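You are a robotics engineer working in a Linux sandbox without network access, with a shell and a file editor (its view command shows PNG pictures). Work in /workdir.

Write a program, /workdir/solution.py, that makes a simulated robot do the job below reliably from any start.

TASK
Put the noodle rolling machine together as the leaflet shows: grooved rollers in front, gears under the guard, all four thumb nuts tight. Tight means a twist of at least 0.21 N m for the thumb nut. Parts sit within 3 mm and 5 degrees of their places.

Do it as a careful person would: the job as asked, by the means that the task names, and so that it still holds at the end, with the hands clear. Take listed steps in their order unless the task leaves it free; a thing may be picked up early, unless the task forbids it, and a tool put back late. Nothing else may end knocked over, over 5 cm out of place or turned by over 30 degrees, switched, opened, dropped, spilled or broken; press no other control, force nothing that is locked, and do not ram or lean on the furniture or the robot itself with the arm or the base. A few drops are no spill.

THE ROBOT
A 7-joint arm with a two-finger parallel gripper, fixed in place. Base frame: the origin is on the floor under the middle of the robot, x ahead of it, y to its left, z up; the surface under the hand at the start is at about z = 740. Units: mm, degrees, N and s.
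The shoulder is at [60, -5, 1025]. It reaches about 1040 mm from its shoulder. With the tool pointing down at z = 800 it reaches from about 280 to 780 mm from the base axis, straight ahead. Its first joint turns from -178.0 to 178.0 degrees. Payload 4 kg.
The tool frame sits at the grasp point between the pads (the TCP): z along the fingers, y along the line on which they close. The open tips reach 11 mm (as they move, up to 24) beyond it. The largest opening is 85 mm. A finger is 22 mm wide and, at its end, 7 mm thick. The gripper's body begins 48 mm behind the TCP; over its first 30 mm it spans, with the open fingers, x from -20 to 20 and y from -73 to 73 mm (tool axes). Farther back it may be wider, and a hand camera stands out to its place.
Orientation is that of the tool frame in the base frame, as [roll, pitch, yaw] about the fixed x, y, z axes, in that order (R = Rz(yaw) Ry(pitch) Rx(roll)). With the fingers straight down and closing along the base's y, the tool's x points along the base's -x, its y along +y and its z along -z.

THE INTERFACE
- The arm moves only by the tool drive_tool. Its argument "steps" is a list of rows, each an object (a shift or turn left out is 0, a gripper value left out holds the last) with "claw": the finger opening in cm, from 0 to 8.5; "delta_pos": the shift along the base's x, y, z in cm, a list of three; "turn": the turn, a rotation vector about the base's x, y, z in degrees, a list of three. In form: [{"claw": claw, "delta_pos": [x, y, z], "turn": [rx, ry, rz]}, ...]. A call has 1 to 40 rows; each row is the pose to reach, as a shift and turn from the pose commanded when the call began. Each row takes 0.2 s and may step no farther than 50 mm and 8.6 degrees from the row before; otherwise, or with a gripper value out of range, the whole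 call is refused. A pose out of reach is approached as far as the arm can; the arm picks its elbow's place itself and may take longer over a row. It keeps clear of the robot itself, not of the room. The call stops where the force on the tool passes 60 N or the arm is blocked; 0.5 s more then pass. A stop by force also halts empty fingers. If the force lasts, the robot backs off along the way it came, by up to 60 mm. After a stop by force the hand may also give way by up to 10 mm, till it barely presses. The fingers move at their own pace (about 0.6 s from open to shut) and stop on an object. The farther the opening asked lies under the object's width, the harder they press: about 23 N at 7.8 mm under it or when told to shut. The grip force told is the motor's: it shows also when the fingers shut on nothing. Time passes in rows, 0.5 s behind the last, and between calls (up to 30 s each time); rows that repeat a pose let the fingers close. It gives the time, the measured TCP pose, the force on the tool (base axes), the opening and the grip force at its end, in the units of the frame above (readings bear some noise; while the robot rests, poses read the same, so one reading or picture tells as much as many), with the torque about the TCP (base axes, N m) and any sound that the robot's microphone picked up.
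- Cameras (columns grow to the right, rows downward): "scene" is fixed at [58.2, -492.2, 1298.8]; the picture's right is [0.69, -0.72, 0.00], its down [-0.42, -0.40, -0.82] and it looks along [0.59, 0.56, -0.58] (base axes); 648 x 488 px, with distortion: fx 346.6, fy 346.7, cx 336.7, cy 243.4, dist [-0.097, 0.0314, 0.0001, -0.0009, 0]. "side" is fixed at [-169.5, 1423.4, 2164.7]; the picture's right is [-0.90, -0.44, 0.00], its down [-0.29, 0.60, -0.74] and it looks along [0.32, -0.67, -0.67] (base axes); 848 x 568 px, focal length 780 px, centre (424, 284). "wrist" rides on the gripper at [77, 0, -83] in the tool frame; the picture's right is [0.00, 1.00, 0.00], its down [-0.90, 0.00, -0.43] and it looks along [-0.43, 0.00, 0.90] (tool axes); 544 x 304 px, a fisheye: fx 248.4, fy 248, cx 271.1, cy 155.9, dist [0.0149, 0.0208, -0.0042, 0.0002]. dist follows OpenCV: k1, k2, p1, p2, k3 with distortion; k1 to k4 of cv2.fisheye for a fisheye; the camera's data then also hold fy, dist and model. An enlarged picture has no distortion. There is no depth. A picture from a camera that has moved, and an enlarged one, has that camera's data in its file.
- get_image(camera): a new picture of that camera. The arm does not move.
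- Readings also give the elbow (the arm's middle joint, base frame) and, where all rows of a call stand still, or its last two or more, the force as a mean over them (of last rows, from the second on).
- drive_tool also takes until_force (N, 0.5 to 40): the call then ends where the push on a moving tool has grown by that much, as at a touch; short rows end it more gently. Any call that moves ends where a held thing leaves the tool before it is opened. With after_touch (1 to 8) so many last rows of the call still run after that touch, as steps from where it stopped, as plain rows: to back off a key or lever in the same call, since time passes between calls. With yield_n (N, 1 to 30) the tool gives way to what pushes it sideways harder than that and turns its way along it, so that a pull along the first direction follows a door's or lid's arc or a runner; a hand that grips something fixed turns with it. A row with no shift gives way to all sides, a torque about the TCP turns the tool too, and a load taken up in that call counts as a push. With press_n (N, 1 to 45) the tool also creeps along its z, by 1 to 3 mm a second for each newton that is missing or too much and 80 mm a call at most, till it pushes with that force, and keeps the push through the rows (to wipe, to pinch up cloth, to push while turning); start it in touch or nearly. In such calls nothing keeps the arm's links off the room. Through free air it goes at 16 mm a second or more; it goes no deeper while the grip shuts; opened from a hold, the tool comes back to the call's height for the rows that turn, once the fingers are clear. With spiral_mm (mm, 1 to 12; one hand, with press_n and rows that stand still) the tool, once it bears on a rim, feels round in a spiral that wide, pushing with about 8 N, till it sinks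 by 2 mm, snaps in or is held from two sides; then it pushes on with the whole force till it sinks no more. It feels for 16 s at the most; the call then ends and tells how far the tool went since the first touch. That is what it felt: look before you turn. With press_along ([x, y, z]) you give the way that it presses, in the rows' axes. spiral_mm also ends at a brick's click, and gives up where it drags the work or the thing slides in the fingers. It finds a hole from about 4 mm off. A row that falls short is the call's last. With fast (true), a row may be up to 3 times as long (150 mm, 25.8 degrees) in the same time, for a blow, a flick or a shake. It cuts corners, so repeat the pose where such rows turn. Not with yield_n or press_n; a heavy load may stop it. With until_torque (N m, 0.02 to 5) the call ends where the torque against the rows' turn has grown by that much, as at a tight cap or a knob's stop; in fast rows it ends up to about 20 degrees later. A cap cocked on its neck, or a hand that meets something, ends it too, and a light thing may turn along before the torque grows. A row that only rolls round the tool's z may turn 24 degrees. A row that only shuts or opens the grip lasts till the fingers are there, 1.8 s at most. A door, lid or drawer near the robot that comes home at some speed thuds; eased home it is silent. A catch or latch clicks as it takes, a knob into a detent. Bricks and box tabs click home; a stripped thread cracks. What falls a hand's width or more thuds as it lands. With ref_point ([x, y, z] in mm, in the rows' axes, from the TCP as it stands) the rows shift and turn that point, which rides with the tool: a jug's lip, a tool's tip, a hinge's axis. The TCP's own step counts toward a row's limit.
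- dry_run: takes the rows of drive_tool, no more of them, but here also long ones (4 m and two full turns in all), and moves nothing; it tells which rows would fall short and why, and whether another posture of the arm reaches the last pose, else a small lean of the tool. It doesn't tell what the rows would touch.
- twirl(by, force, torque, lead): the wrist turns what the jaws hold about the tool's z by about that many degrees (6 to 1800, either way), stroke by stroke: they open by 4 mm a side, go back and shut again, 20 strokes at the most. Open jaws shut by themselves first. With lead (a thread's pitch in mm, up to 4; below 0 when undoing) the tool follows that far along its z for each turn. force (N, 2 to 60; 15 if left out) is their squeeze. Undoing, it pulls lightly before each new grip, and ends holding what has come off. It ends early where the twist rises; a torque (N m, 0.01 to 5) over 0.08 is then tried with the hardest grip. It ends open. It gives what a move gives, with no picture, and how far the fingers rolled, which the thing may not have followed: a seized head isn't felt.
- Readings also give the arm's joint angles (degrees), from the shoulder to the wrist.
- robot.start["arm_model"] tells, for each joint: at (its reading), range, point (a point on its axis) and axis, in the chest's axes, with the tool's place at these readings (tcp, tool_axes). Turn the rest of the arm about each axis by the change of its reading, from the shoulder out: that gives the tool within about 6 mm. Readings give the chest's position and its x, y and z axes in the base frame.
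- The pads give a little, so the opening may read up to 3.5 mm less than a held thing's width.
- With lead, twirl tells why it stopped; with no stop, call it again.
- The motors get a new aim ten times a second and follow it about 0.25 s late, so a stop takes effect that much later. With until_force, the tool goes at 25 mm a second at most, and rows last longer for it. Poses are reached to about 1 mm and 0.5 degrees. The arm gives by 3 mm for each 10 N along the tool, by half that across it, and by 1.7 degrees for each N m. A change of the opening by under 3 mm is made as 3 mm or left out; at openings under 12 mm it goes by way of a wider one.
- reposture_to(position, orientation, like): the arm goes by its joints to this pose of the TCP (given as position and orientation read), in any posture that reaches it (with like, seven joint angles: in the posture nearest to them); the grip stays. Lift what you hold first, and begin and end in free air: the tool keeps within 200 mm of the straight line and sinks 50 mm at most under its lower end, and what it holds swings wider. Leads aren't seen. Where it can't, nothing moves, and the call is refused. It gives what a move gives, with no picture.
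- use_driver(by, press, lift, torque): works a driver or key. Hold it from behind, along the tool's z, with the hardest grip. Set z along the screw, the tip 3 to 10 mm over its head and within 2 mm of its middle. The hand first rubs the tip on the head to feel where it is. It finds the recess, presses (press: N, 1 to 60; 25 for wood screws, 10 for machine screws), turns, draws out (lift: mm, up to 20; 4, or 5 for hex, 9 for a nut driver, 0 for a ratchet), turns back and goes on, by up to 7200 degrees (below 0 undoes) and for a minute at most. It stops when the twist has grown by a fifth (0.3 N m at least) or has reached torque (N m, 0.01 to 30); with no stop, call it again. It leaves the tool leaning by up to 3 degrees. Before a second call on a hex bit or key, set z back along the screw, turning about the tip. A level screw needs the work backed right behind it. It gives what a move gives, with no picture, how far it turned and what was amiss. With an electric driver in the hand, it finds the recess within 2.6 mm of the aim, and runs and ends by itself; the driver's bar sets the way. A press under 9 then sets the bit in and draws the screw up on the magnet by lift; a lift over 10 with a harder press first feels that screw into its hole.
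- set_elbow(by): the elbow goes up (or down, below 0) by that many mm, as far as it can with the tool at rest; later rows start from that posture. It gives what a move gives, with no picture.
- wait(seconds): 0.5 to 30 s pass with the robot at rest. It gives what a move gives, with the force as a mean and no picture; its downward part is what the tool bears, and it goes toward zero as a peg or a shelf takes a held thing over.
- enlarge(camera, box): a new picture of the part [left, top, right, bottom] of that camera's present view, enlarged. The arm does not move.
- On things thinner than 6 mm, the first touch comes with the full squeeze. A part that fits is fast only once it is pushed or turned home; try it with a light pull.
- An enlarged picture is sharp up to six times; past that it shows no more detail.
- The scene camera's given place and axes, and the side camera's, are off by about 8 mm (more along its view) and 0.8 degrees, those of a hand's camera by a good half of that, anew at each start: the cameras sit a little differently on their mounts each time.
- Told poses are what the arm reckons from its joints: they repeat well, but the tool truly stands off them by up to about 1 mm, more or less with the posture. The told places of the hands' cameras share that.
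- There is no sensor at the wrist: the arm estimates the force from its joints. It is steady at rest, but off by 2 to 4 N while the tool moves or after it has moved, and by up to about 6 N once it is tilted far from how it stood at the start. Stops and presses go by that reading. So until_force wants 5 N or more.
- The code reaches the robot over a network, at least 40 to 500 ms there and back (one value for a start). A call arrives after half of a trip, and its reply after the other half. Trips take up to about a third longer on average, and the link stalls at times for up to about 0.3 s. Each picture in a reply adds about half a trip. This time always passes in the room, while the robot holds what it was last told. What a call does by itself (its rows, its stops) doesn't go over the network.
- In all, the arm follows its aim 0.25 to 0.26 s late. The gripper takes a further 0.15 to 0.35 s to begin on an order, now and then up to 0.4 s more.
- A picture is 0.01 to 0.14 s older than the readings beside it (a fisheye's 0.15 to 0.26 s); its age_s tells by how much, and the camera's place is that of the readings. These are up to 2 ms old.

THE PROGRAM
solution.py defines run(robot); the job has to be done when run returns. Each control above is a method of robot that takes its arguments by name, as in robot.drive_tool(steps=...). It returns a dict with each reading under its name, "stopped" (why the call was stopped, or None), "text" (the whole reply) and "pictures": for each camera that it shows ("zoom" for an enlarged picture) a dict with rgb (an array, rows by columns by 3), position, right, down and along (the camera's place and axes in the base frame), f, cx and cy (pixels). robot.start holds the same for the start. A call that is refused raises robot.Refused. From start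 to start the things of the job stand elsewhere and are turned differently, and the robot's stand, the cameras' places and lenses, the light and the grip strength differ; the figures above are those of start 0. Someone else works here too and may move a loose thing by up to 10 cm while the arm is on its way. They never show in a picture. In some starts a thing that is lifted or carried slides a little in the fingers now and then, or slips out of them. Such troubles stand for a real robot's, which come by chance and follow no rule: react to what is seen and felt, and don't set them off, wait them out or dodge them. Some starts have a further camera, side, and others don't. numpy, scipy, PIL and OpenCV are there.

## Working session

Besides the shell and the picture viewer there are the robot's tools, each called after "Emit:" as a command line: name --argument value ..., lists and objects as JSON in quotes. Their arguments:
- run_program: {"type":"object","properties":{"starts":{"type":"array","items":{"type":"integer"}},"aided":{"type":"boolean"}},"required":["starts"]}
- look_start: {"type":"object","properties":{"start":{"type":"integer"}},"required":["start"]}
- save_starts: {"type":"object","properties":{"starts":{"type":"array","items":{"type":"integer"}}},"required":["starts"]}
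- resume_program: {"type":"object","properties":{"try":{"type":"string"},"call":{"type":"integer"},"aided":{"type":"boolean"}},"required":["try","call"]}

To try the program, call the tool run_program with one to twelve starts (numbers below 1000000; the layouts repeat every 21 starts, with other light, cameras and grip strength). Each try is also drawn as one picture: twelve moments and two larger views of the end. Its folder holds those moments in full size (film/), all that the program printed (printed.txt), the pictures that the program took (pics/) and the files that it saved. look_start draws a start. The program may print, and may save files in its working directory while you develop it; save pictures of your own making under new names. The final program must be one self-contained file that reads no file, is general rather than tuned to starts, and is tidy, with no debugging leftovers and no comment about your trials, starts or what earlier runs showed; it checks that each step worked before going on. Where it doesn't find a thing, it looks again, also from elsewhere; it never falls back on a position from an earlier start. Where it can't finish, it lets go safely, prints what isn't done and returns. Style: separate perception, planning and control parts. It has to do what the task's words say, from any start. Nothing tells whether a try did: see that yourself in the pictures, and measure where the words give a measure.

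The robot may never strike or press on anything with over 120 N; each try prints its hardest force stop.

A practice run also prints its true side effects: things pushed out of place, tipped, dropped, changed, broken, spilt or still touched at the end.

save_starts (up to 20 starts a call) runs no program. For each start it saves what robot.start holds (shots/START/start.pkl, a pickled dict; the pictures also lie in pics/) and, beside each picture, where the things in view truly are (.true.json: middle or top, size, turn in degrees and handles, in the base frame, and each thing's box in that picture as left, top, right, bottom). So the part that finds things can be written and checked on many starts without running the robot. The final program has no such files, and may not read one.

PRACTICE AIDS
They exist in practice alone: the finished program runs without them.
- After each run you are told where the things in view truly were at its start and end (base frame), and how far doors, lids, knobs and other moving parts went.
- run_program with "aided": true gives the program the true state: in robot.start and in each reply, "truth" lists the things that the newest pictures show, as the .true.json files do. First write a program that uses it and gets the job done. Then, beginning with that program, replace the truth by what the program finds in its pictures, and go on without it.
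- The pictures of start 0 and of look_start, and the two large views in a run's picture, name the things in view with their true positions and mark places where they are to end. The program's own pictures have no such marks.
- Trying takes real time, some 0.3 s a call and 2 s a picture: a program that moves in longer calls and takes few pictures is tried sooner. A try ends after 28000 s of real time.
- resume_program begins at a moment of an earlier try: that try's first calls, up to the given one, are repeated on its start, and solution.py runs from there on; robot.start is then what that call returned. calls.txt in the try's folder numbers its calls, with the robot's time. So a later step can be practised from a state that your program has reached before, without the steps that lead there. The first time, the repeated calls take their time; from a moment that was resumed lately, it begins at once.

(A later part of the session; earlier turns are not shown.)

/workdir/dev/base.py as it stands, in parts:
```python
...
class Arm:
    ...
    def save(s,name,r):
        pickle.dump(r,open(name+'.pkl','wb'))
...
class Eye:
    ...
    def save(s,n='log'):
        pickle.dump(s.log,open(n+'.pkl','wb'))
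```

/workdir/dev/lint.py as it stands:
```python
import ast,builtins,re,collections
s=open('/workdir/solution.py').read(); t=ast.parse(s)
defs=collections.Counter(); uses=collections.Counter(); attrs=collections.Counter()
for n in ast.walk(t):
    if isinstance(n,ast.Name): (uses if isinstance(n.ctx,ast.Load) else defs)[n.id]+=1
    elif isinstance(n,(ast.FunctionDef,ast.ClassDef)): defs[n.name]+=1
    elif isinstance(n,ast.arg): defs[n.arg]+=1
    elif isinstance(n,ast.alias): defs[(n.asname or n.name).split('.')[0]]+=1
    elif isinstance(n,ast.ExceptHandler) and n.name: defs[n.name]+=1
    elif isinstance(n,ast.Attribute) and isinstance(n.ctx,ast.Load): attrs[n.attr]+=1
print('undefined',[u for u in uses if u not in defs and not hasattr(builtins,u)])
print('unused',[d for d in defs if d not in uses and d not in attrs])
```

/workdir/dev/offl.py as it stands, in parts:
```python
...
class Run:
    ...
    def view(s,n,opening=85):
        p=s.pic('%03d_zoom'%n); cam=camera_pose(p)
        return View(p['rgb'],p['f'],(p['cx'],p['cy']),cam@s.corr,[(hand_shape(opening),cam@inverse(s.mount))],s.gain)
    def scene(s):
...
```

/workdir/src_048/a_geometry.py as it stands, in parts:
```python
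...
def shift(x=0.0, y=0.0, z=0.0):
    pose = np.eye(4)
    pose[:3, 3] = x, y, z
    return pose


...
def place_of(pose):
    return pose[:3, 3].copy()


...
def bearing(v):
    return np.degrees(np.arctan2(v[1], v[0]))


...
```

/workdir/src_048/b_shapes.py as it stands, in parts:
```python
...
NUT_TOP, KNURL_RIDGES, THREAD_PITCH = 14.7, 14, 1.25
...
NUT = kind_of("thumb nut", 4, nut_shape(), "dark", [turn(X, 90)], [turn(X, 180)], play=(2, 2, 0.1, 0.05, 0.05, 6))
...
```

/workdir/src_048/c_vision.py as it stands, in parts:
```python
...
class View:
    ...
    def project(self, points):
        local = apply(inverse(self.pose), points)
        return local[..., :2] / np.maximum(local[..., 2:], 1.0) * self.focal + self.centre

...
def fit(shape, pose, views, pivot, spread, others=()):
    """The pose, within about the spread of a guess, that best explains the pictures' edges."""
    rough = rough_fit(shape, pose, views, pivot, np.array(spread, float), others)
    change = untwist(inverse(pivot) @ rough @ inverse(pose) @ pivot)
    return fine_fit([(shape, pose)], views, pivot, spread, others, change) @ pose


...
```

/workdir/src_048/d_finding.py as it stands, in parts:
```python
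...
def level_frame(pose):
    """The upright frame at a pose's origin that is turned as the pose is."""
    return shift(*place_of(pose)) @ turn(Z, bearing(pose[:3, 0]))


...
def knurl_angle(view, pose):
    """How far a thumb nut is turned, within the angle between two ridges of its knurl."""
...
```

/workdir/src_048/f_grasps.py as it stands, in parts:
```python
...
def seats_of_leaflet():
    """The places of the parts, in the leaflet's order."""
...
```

View /workdir/pics/a.png

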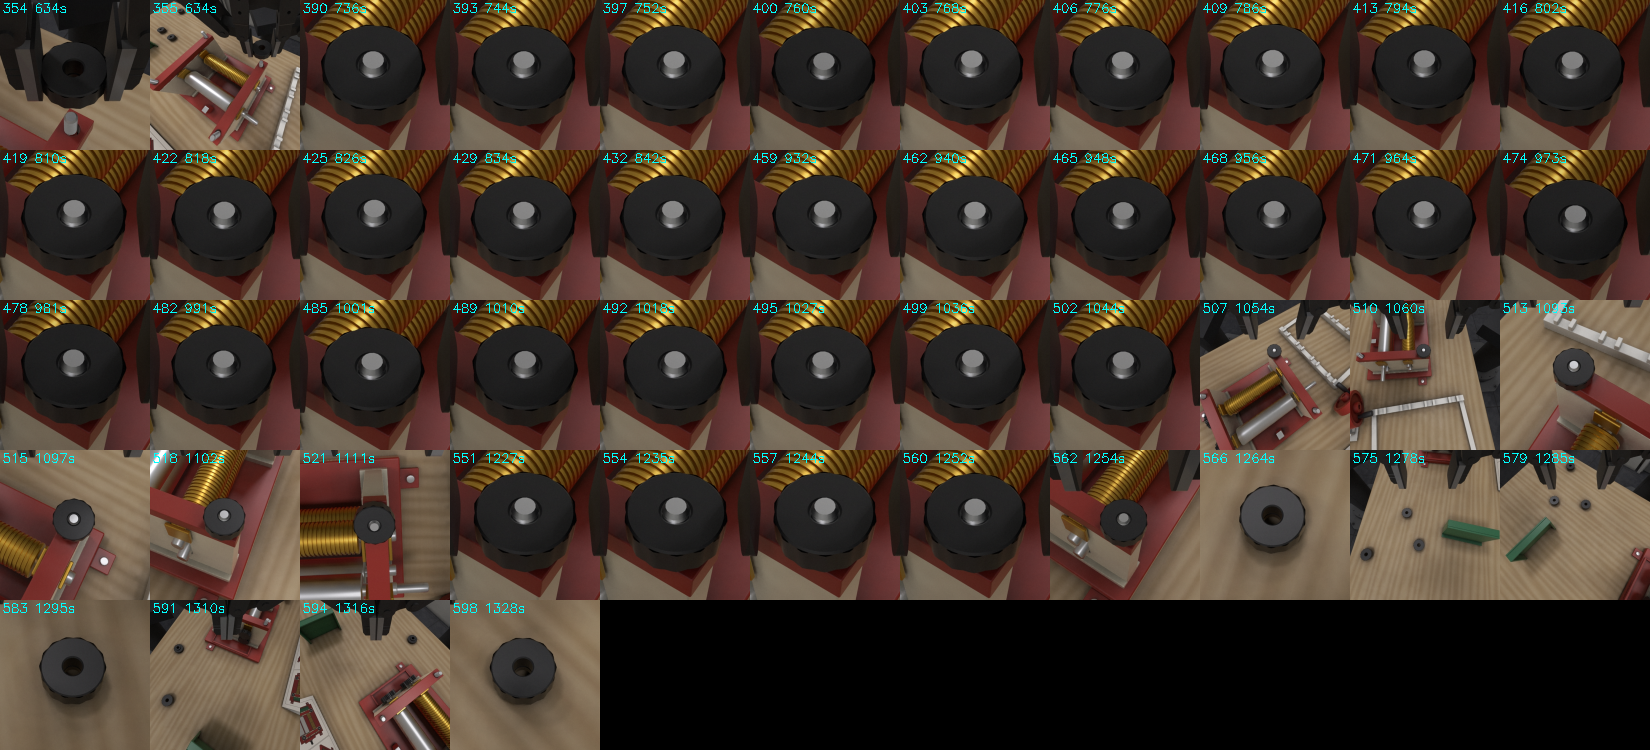

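```bash
cd /workdir/dev; export OMP_NUM_THREADS=1; grep -n "KNURL_RIDGES" ../src/b_shapes.py; cat > t_52.py <<'E'
from offl import *
import offl
R=Run('048_start52'); offl.note=lambda *a:None
sc=R.scene(); seats=seats_of_leaflet(); seat=[s for s in seats if s.name=='front left nut'][0]
pose=sc.machine@seat.pose; pose=shift(*place_of(pose))
ns=[n for n in R.nums if 390<=n<=502 or 551<=n<=560]
v0=R.view(390,40); fitp=fit(NUT.shape,pose,[v0],level_frame(pose),np.array([2,2,0.1,0.01,0.01,0.01]),[]); print(place_of(fitp)-place_of(pose))
for P in (pose,shift(*place_of(fitp))):
    print(np.round([knurl_angle(R.view(n,40),P) for n in ns],1))
print(np.round([R.view(n,40).eye-v0.eye for n in ns],1).T)
ims=[]
for n in ns[:12]+ns[-4:]:
    v=R.view(n,40); a=np.radians(bearing(v.eye-place_of(fitp))+np.arange(-90,90,0.25)); r=np.linspace(12,17,50)[:,None]
    rim=np.stack(np.broadcast_arrays(r*np.cos(a),r*np.sin(a),NUT_TOP-0.5),-1)
    im=cv2.remap(v.rgb,v.project(rim+place_of(fitp)).astype(np.float32),None,cv2.INTER_LINEAR); ims.append(np.clip(im.astype(int)*4,0,255).astype(np.uint8))
Image.fromarray(np.vstack(ims)).save('/workdir/pics/a.png')
E
timeout 400 python t_52.py
```

```text
15:NUT_TOP, KNURL_RIDGES, THREAD_PITCH = 14.7, 14, 1.25
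calib 8 8 [10.18  3.96  8.62 -0.28 -0.99 -1.07  3.05  3.38 -3.68 -0.14  0.69 -0.05] rms 1.09
calib 8 8 [-0.    0.    0.01 -0.   -0.    0.   -0.02 -0.01 -0.02 -0.    0.   -0.01] rms 1.09
[-0.88  0.06 -0.17]
[ 5.2  1.4  2.   1.8 -7.3  2.  -4.1  1.1  0.9 -3.8  1.6  1.  -1.1 -8.6 12.   1.9  1.8  8.2  1.6  1.3  8.9  1.9  2.2 12.3 10.4  0.7  8.   1.9  2.1  2.6  3.3
  2.2]
[  8.3  -2.4  -3.3  -4.4  -6.1  -5.9  -6.3  -7.    1.7  -6.4  -8.5  -9.   -9.3 -10.   10.9  11.4  10.3   9.6   9.3   2.3   8.1   8.2   7.5   9.3   8.    5.3
   6.1   5.    1.3   2.1   0.8   0.7]
[[ 0.  -0.2 -0.6 -0.3 -0.7 -0.5 -0.9 -0.5 -1.3 -1.  -1.  -0.8 -0.6 -0.6 -0.5 -0.2 -0.7 -0.6 -0.5  0.   1.  -1.4 -2.4 -0.3  0.3  0.3  0.3  0.4 -2.  -1.9 -1.9
  -1.9]
 [ 0.   0.3 -0.4 -0.2  0.7 -0.2 -0.1  0.4 -0.3  0.3 -0.1 -0.1 -0.3 -0.5  0.3  0.   0.1  0.2  0.1  0.4  0.2  0.1  0.2  0.4  0.3 -0.7 -0.1 -0.7  0.8  0.9  0.6
  -0.1]
 [ 0.  -0.4 -0.6 -0.6  0.1 -0.1 -0.6 -0.2 -0.7 -0.1 -0.4  0.1 -0.3 -0.5  0.2  0.4 -0.2  0.3  0.3  0.2  0.1  0.2 -0.2 -0.   0.2 -0.1  0.6 -0.3 -0.2 -0.3 -0.3
  -0.1]]
```

View /workdir/pics/a.png

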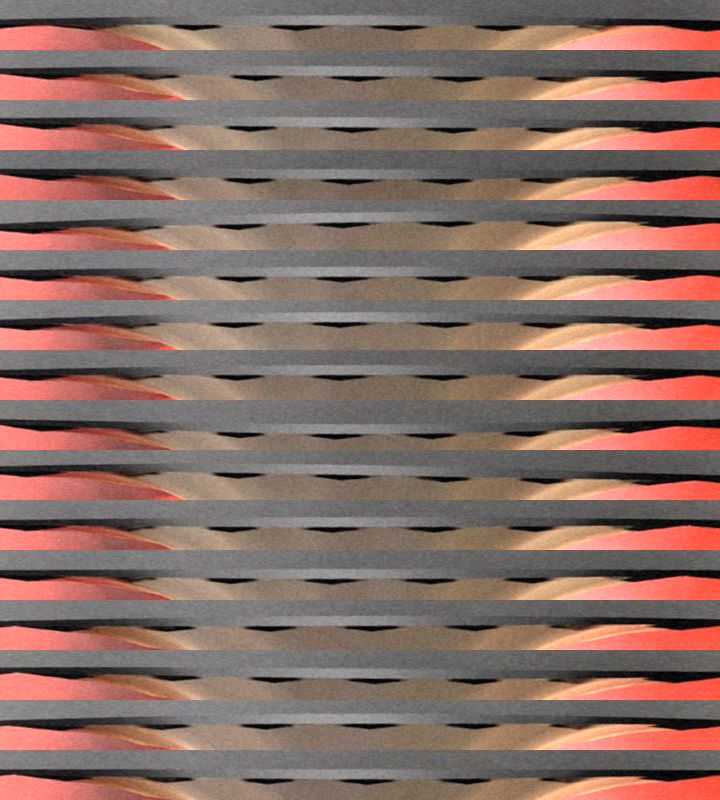

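```bash
cd /workdir/dev; export OMP_NUM_THREADS=1; cat > t_kn.py <<'E'
from offl import *
import offl,io,contextlib
def measure(view,pose,r0,r1,n):
    angles = np.radians(bearing(view.eye - place_of(pose)) + np.arange(-51.5, 51.5, 0.5))
    radii = np.linspace(r0, r1, n)[:, None]
    rim = np.stack(np.broadcast_arrays(radii * np.cos(angles), radii * np.sin(angles), NUT_TOP - 0.5), -1)
    shade = cv2.remap(view.tone.mean(2), view.project(rim + place_of(pose)).astype(np.float32), None, cv2.INTER_LINEAR).min(0)
    shade = shade - np.polyval(np.polyfit(angles, shade, 2), angles)
    z=shade @ np.exp(1j * KNURL_RIDGES * angles)
    return np.degrees(np.angle(z)) / KNURL_RIDGES, abs(z)/np.sqrt((shade**2).sum()*len(shade)/2)
for name in sys.argv[1:]:
    R=Run(name)
    with contextlib.redirect_stdout(io.StringIO()): sc=R.scene()
    seats=[s for s in seats_of_leaflet() if s.kind is NUT]; out={}
    for n in R.nums:
        j=json.load(open(f'{R.R}/pics/{n:03d}_zoom.json')); eye=np.array(j['position'])
        for s in seats:
            P=shift(*place_of(sc.machine@s.pose)); d=eye-place_of(P)
            if abs(np.hypot(*d[:2])-77)<4 and abs(d[2]-110)<6 and j['f']>1200:
                v=R.view(n,40); out.setdefault(s.name,[]).append(measure(v,P,13,15,12)+measure(v,P,12.5,17,27))
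    for k,a in out.items():
        a=np.array(a); print(name[-7:],k[:-4],len(a),'old',a[:,0].round().astype(int),'q%.2f'%a[:,1].min(),'new',a[:,2].round().astype(int),'q%.2f'%a[:,3].min(),flush=True)
E
(timeout 560 python t_kn.py 048_start52 048_start53 048_start54 048_start55 043_start44 043_start45 043_start48 > o1.txt 2>&1 & timeout 560 python t_kn.py 048_start56 048_start57 048_start59 048_start60 043_start50 043_start51 043_start58 > o2.txt 2>&1; wait); cat o1.txt o2.txt
```

```text
start52 front left 32 old [ 5  1  2  2 -7  2 -4  1  1 -4  2  1 -1 -9 12  2  2  8  2  1  9  2  2 12 10  1  8  2  2  3  3  2] q0.12 new [  9  -2  -3  -4  -5  -5  -6  -6  -7  -6  -8  -8  -9 -10  12  12  11  10  10 -10   9   9   9  10   9   6   7   6   2   3   2   2] q0.42
start52 rear left 5 old [ 9 -3 -4 -5 -6] q0.44 new [ 7 -2 -4 -5 -6] q0.87
start52 front right 9 old [12  5  0  0 -2  6 -4  3 -3] q0.16 new [11  1  0 -1 -2 -2 -4 -4 -4] q0.65
start52 rear right 4 old [ 2 -7 -7 -5] q0.48 new [ 2 -7 -8 -8] q0.84
start53 front left 5 old [-5  0 -3 -2 -2] q0.40 new [-5  0  0 -2 -2] q0.84
start53 rear left 5 old [ 6 -1  0 -3 -2] q0.87 new [ 6 -1 -1 -3 -2] q0.86
start53 front right 5 old [ 2  0 -1 -1 -5] q0.89 new [ 2  0 -2 -1 -5] q0.89
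start53 rear right 4 old [-10 -11 -11 -12] q0.87 new [-10 -11 -11 -12] q0.88
start54 front left 5 old [ 12  -4  -7  -7 -10] q0.91 new [ 12  -4  -7  -7 -10] q0.91
start54 rear left 5 old [10  0 -1 -2 -2] q0.91 new [11  0 -1 -2 -2] q0.90
start54 front right 5 old [  6  -8  -8 -11 -12] q0.85 new [  6  -8  -8 -11 -12] q0.84
start54 rear right 5 old [  8 -11 -12  13  13] q0.85 new [  8 -11 -12  13  13] q0.85
start55 front left 4 old [-5 -2 -3 -4] q0.79 new [-5 -2 -3 -4] q0.80
start55 rear left 5 old [ 9 -1 -1 -2 -3] q0.81 new [ 9 -1 -1 -2 -3] q0.81
start55 front right 4 old [6 2 1 0] q0.92 new [6 2 1 0] q0.92
start55 rear right 5 old [12  3  2  0  1] q0.82 new [12  3  2  0  1] q0.82
/workdir/dev/t_kn.py:10: RuntimeWarning: invalid value encountered in scalar divide
  return np.degrees(np.angle(z)) / KNURL_RIDGES, abs(z)/np.sqrt((shade**2).sum()*len(shade)/2)
start44 rear right 6 old [ 0 -9  5  5  4  3] qnan new [ 0 -9  5  5  4  3] qnan
start44 front left 5 old [ 2 -7 -7 -9 -9] q0.86 new [ 2 -7 -8 -9 -9] q0.89
start44 rear left 5 old [-12   2   1   0  -1] q0.93 new [-11   2   1   0  -1] q0.92
start44 front right 5 old [ -1  -8 -10 -11 -11] q0.91 new [ -1  -8 -10 -11 -11] q0.91
start45 front left 4 old [ -7   9   9 -10] q0.25 new [-7 -6 -9 -9] q0.72
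start45 rear left 5 old [  0 -13  12  11  10] q0.91 new [  0 -13  12  11  10] q0.92
start45 front right 5 old [ 2 -5 10 10  9] q0.37 new [-3 11  9  8  8] q0.59
start45 rear right 5 old [ -9 -13 -11  13  13] q0.41 new [ -9  13 -12  12  12] q0.85
start48 front left 4 old [ 1  0  1 -2] q0.48 new [ 0  0 -2 -2] q0.82
start48 rear left 5 old [ 8 -1  0 -1 -2] q0.89 new [ 9 -1  0 -1 -2] q0.90
start48 front right 4 old [10  8  8  7] q0.64 new [10  8  7  6] q0.87
start48 rear right 5 old [-1 -6 -8 -7 -7] q0.86 new [-1 -6 -8 -8 -7] q0.90
start56 front left 5 old [-11   8   8   7   5] q0.53 new [-11   7   7   6   5] q0.87
start56 rear left 5 old [10 -2 -4 -2 -5] q0.86 new [10 -3 -4 -3 -4] q0.90
start56 front right 5 old [ 6 -2 -5 -5 -5] q0.92 new [ 6 -2 -5 -5 -5] q0.92
start56 rear right 5 old [ 5 -4 -4 -5 -6] q0.77 new [ 5 -4 -4 -5 -6] q0.87
start57 front left 5 old [  5  -6  -8  -9 -10] q0.92 new [  5  -7  -8  -9 -10] q0.92
start57 rear left 5 old [  7  -8  -9 -10 -10] q0.29 new [  7  -9  -9 -10 -11] q0.87
start57 front right 4 old [ 4 12 10  9] q0.31 new [ 3 12 10 12] q0.84
start57 rear right 5 old [11 -5 -4 -8 -7] q0.47 new [13 -3 -4 -6 -6] q0.88
start59 front left 5 old [ -6 -12 -12  12  12] q0.80 new [ -6 -12 -12  12  12] q0.80
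start59 rear left 5 old [  9  -9 -10 -11 -12] q0.86 new [  9  -9 -10 -11 -12] q0.86
start59 front right 5 old [-3 12 12 11 10] q0.90 new [-3 12 12 11 10] q0.91
start59 rear right 5 old [-9  0 -1 -2 -2] q0.88 new [-9  0 -1 -2 -2] q0.88
start60 front left 5 old [13 -4 -6 -7 -8] q0.90 new [13 -4 -6 -7 -8] q0.90
start60 rear left 5 old [-8 -1 -1 -3 -2] q0.71 new [-8 -1 -1 -3 -3] q0.89
start60 front right 6 old [ 11 -12   3  12  10  11] q0.37 new [  9 -12  11  11  10   9] q0.72
start60 rear right 8 old [  8  -4  -3  -4  -7  -8 -10 -10] q0.50 new [  8  -4  -5  -4  -7  -8 -10 -11] q0.86
start50 front left 5 old [-8  3  2  2  5] q0.70 new [-8  3  2  1  5] q0.92
start50 rear left 5 old [  9  -9 -10 -11 -12] q0.92 new [  9  -9 -10 -11 -12] q0.91
start50 front right 5 old [-4  6  6  4  3] q0.85 new [-4  6  6  4  3] q0.85
start50 rear right 5 old [-4  5  2  3  5] q0.85 new [-4  4  2  3  5] q0.84
/workdir/dev/t_kn.py:10: RuntimeWarning: invalid value encountered in scalar divide
  return np.degrees(np.angle(z)) / KNURL_RIDGES, abs(z)/np.sqrt((shade**2).sum()*len(shade)/2)
start51 front left 8 old [ -4 -12  12  12  11   0   0   0] qnan new [ -4 -12  13  12  11   0   0   0] qnan
start51 rear left 6 old [13  6  3  3  2  0] qnan new [13  6  3  3  2  0] qnan
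start51 front right 4 old [ 1  0 -1 -2] q0.89 new [ 1  0 -1 -2] q0.89
start51 rear right 5 old [ 8 -1 -1 -4 -4] q0.89 new [ 8 -2 -1 -4 -4] q0.88
start58 front left 4 old [11 12 11 11] q0.82 new [10 13 11 11] q0.88
start58 rear left 6 old [ 6 -2 -2 -3 -5  0] qnan new [ 6 -2 -2 -3 -4  0] qnan
start58 front right 4 old [ 3  0 -5 -8] q0.92 new [ 3 -1 -5 -8] q0.92
start58 rear right 5 old [ -2 -11 -11 -12 -13] q0.91 new [ -2 -11 -11 -12 -13] q0.92
```

```bash
cd /workdir; grep -n "def knurl_angle" -A40 src/d_finding.py; ls; ls dev | head -80
```

```text
320:def knurl_angle(view, pose):
321-    """How far a thumb nut is turned, within the angle between two ridges of its knurl."""
322-    angles = np.radians(bearing(view.eye - place_of(pose)) + np.arange(-51.5, 51.5, 0.5))
323-    radii = np.linspace(13, 15, 12)[:, None]
324-    rim = np.stack(np.broadcast_arrays(radii * np.cos(angles), radii * np.sin(angles), NUT_TOP - 0.5), -1)
325-    shade = cv2.remap(view.tone.mean(2), view.project(rim + place_of(pose)).astype(np.float32), None, cv2.INTER_LINEAR).min(0)
326-    shade = shade - np.polyval(np.polyfit(angles, shade, 2), angles)
327-    return np.degrees(np.angle(shade @ np.exp(1j * KNURL_RIDGES * angles))) / KNURL_RIDGES
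dev
pics
runs
shots
solution.py
src
src_024
src_026
src_027
src_032
src_037
src_042
src_048
start0
b.sh
ba.py
base.py
base_fit.pkl
base_plan.txt
bases.pkl
build.py
chk.py
e1.py
e10.py
e11.py
e12.py
e13.py
e14.py
e15.py
e16.py
e17.py
e18.py
e19.py
e2.py
e20.py
e21.py
e22.py
e23.py
e24.py
e25.py
e26.py
e27.py
e28.py
e29.py
e3.py
e30.py
e4.py
e5.py
e6.py
e7.py
e8.py
e9.py
ed.py
final_037.py
final_048.py
fit_base.py
fit_parts.py
found0.pkl
found1.pkl
found14.pkl
found17.pkl
found19.pkl
found2.pkl
found4.pkl
found5.pkl
found7.pkl
found8.pkl
lib.py
lint.py
log12.pkl
mont.py
new_plan.txt
o1.txt
o2.txt
offl.py
p47.pkl
rect.py
scenes.py
show.py
show2.py
sumlog.py
t1.py
t2.py
t3.py
t4.py
t5.py
t6.py
t_15.py
t_15b.py
t_19.py
t_36.py
t_36b.py
t_37.py
t_38.py
```

```bash
cd /workdir; sed -i 's/radii = np.linspace(13, 15, 12)\[:, None\]/radii = np.linspace(12.5, 17, 27)[:, None]/' src/d_finding.py; python dev/build.py final; python dev/lint.py; diff solution.py dev/final_048.py; grep -nE "note\(|dump\(|DEV" solution.py; wc -l solution.py; awk 'length>140' solution.py | wc -l
```

```text
2501 lines
undefined []
unused ['__init__', '_']
1108c1108
<     radii = np.linspace(12.5, 17, 27)[:, None]
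---
>     radii = np.linspace(13, 15, 12)[:, None]
2501 solution.py
0
```

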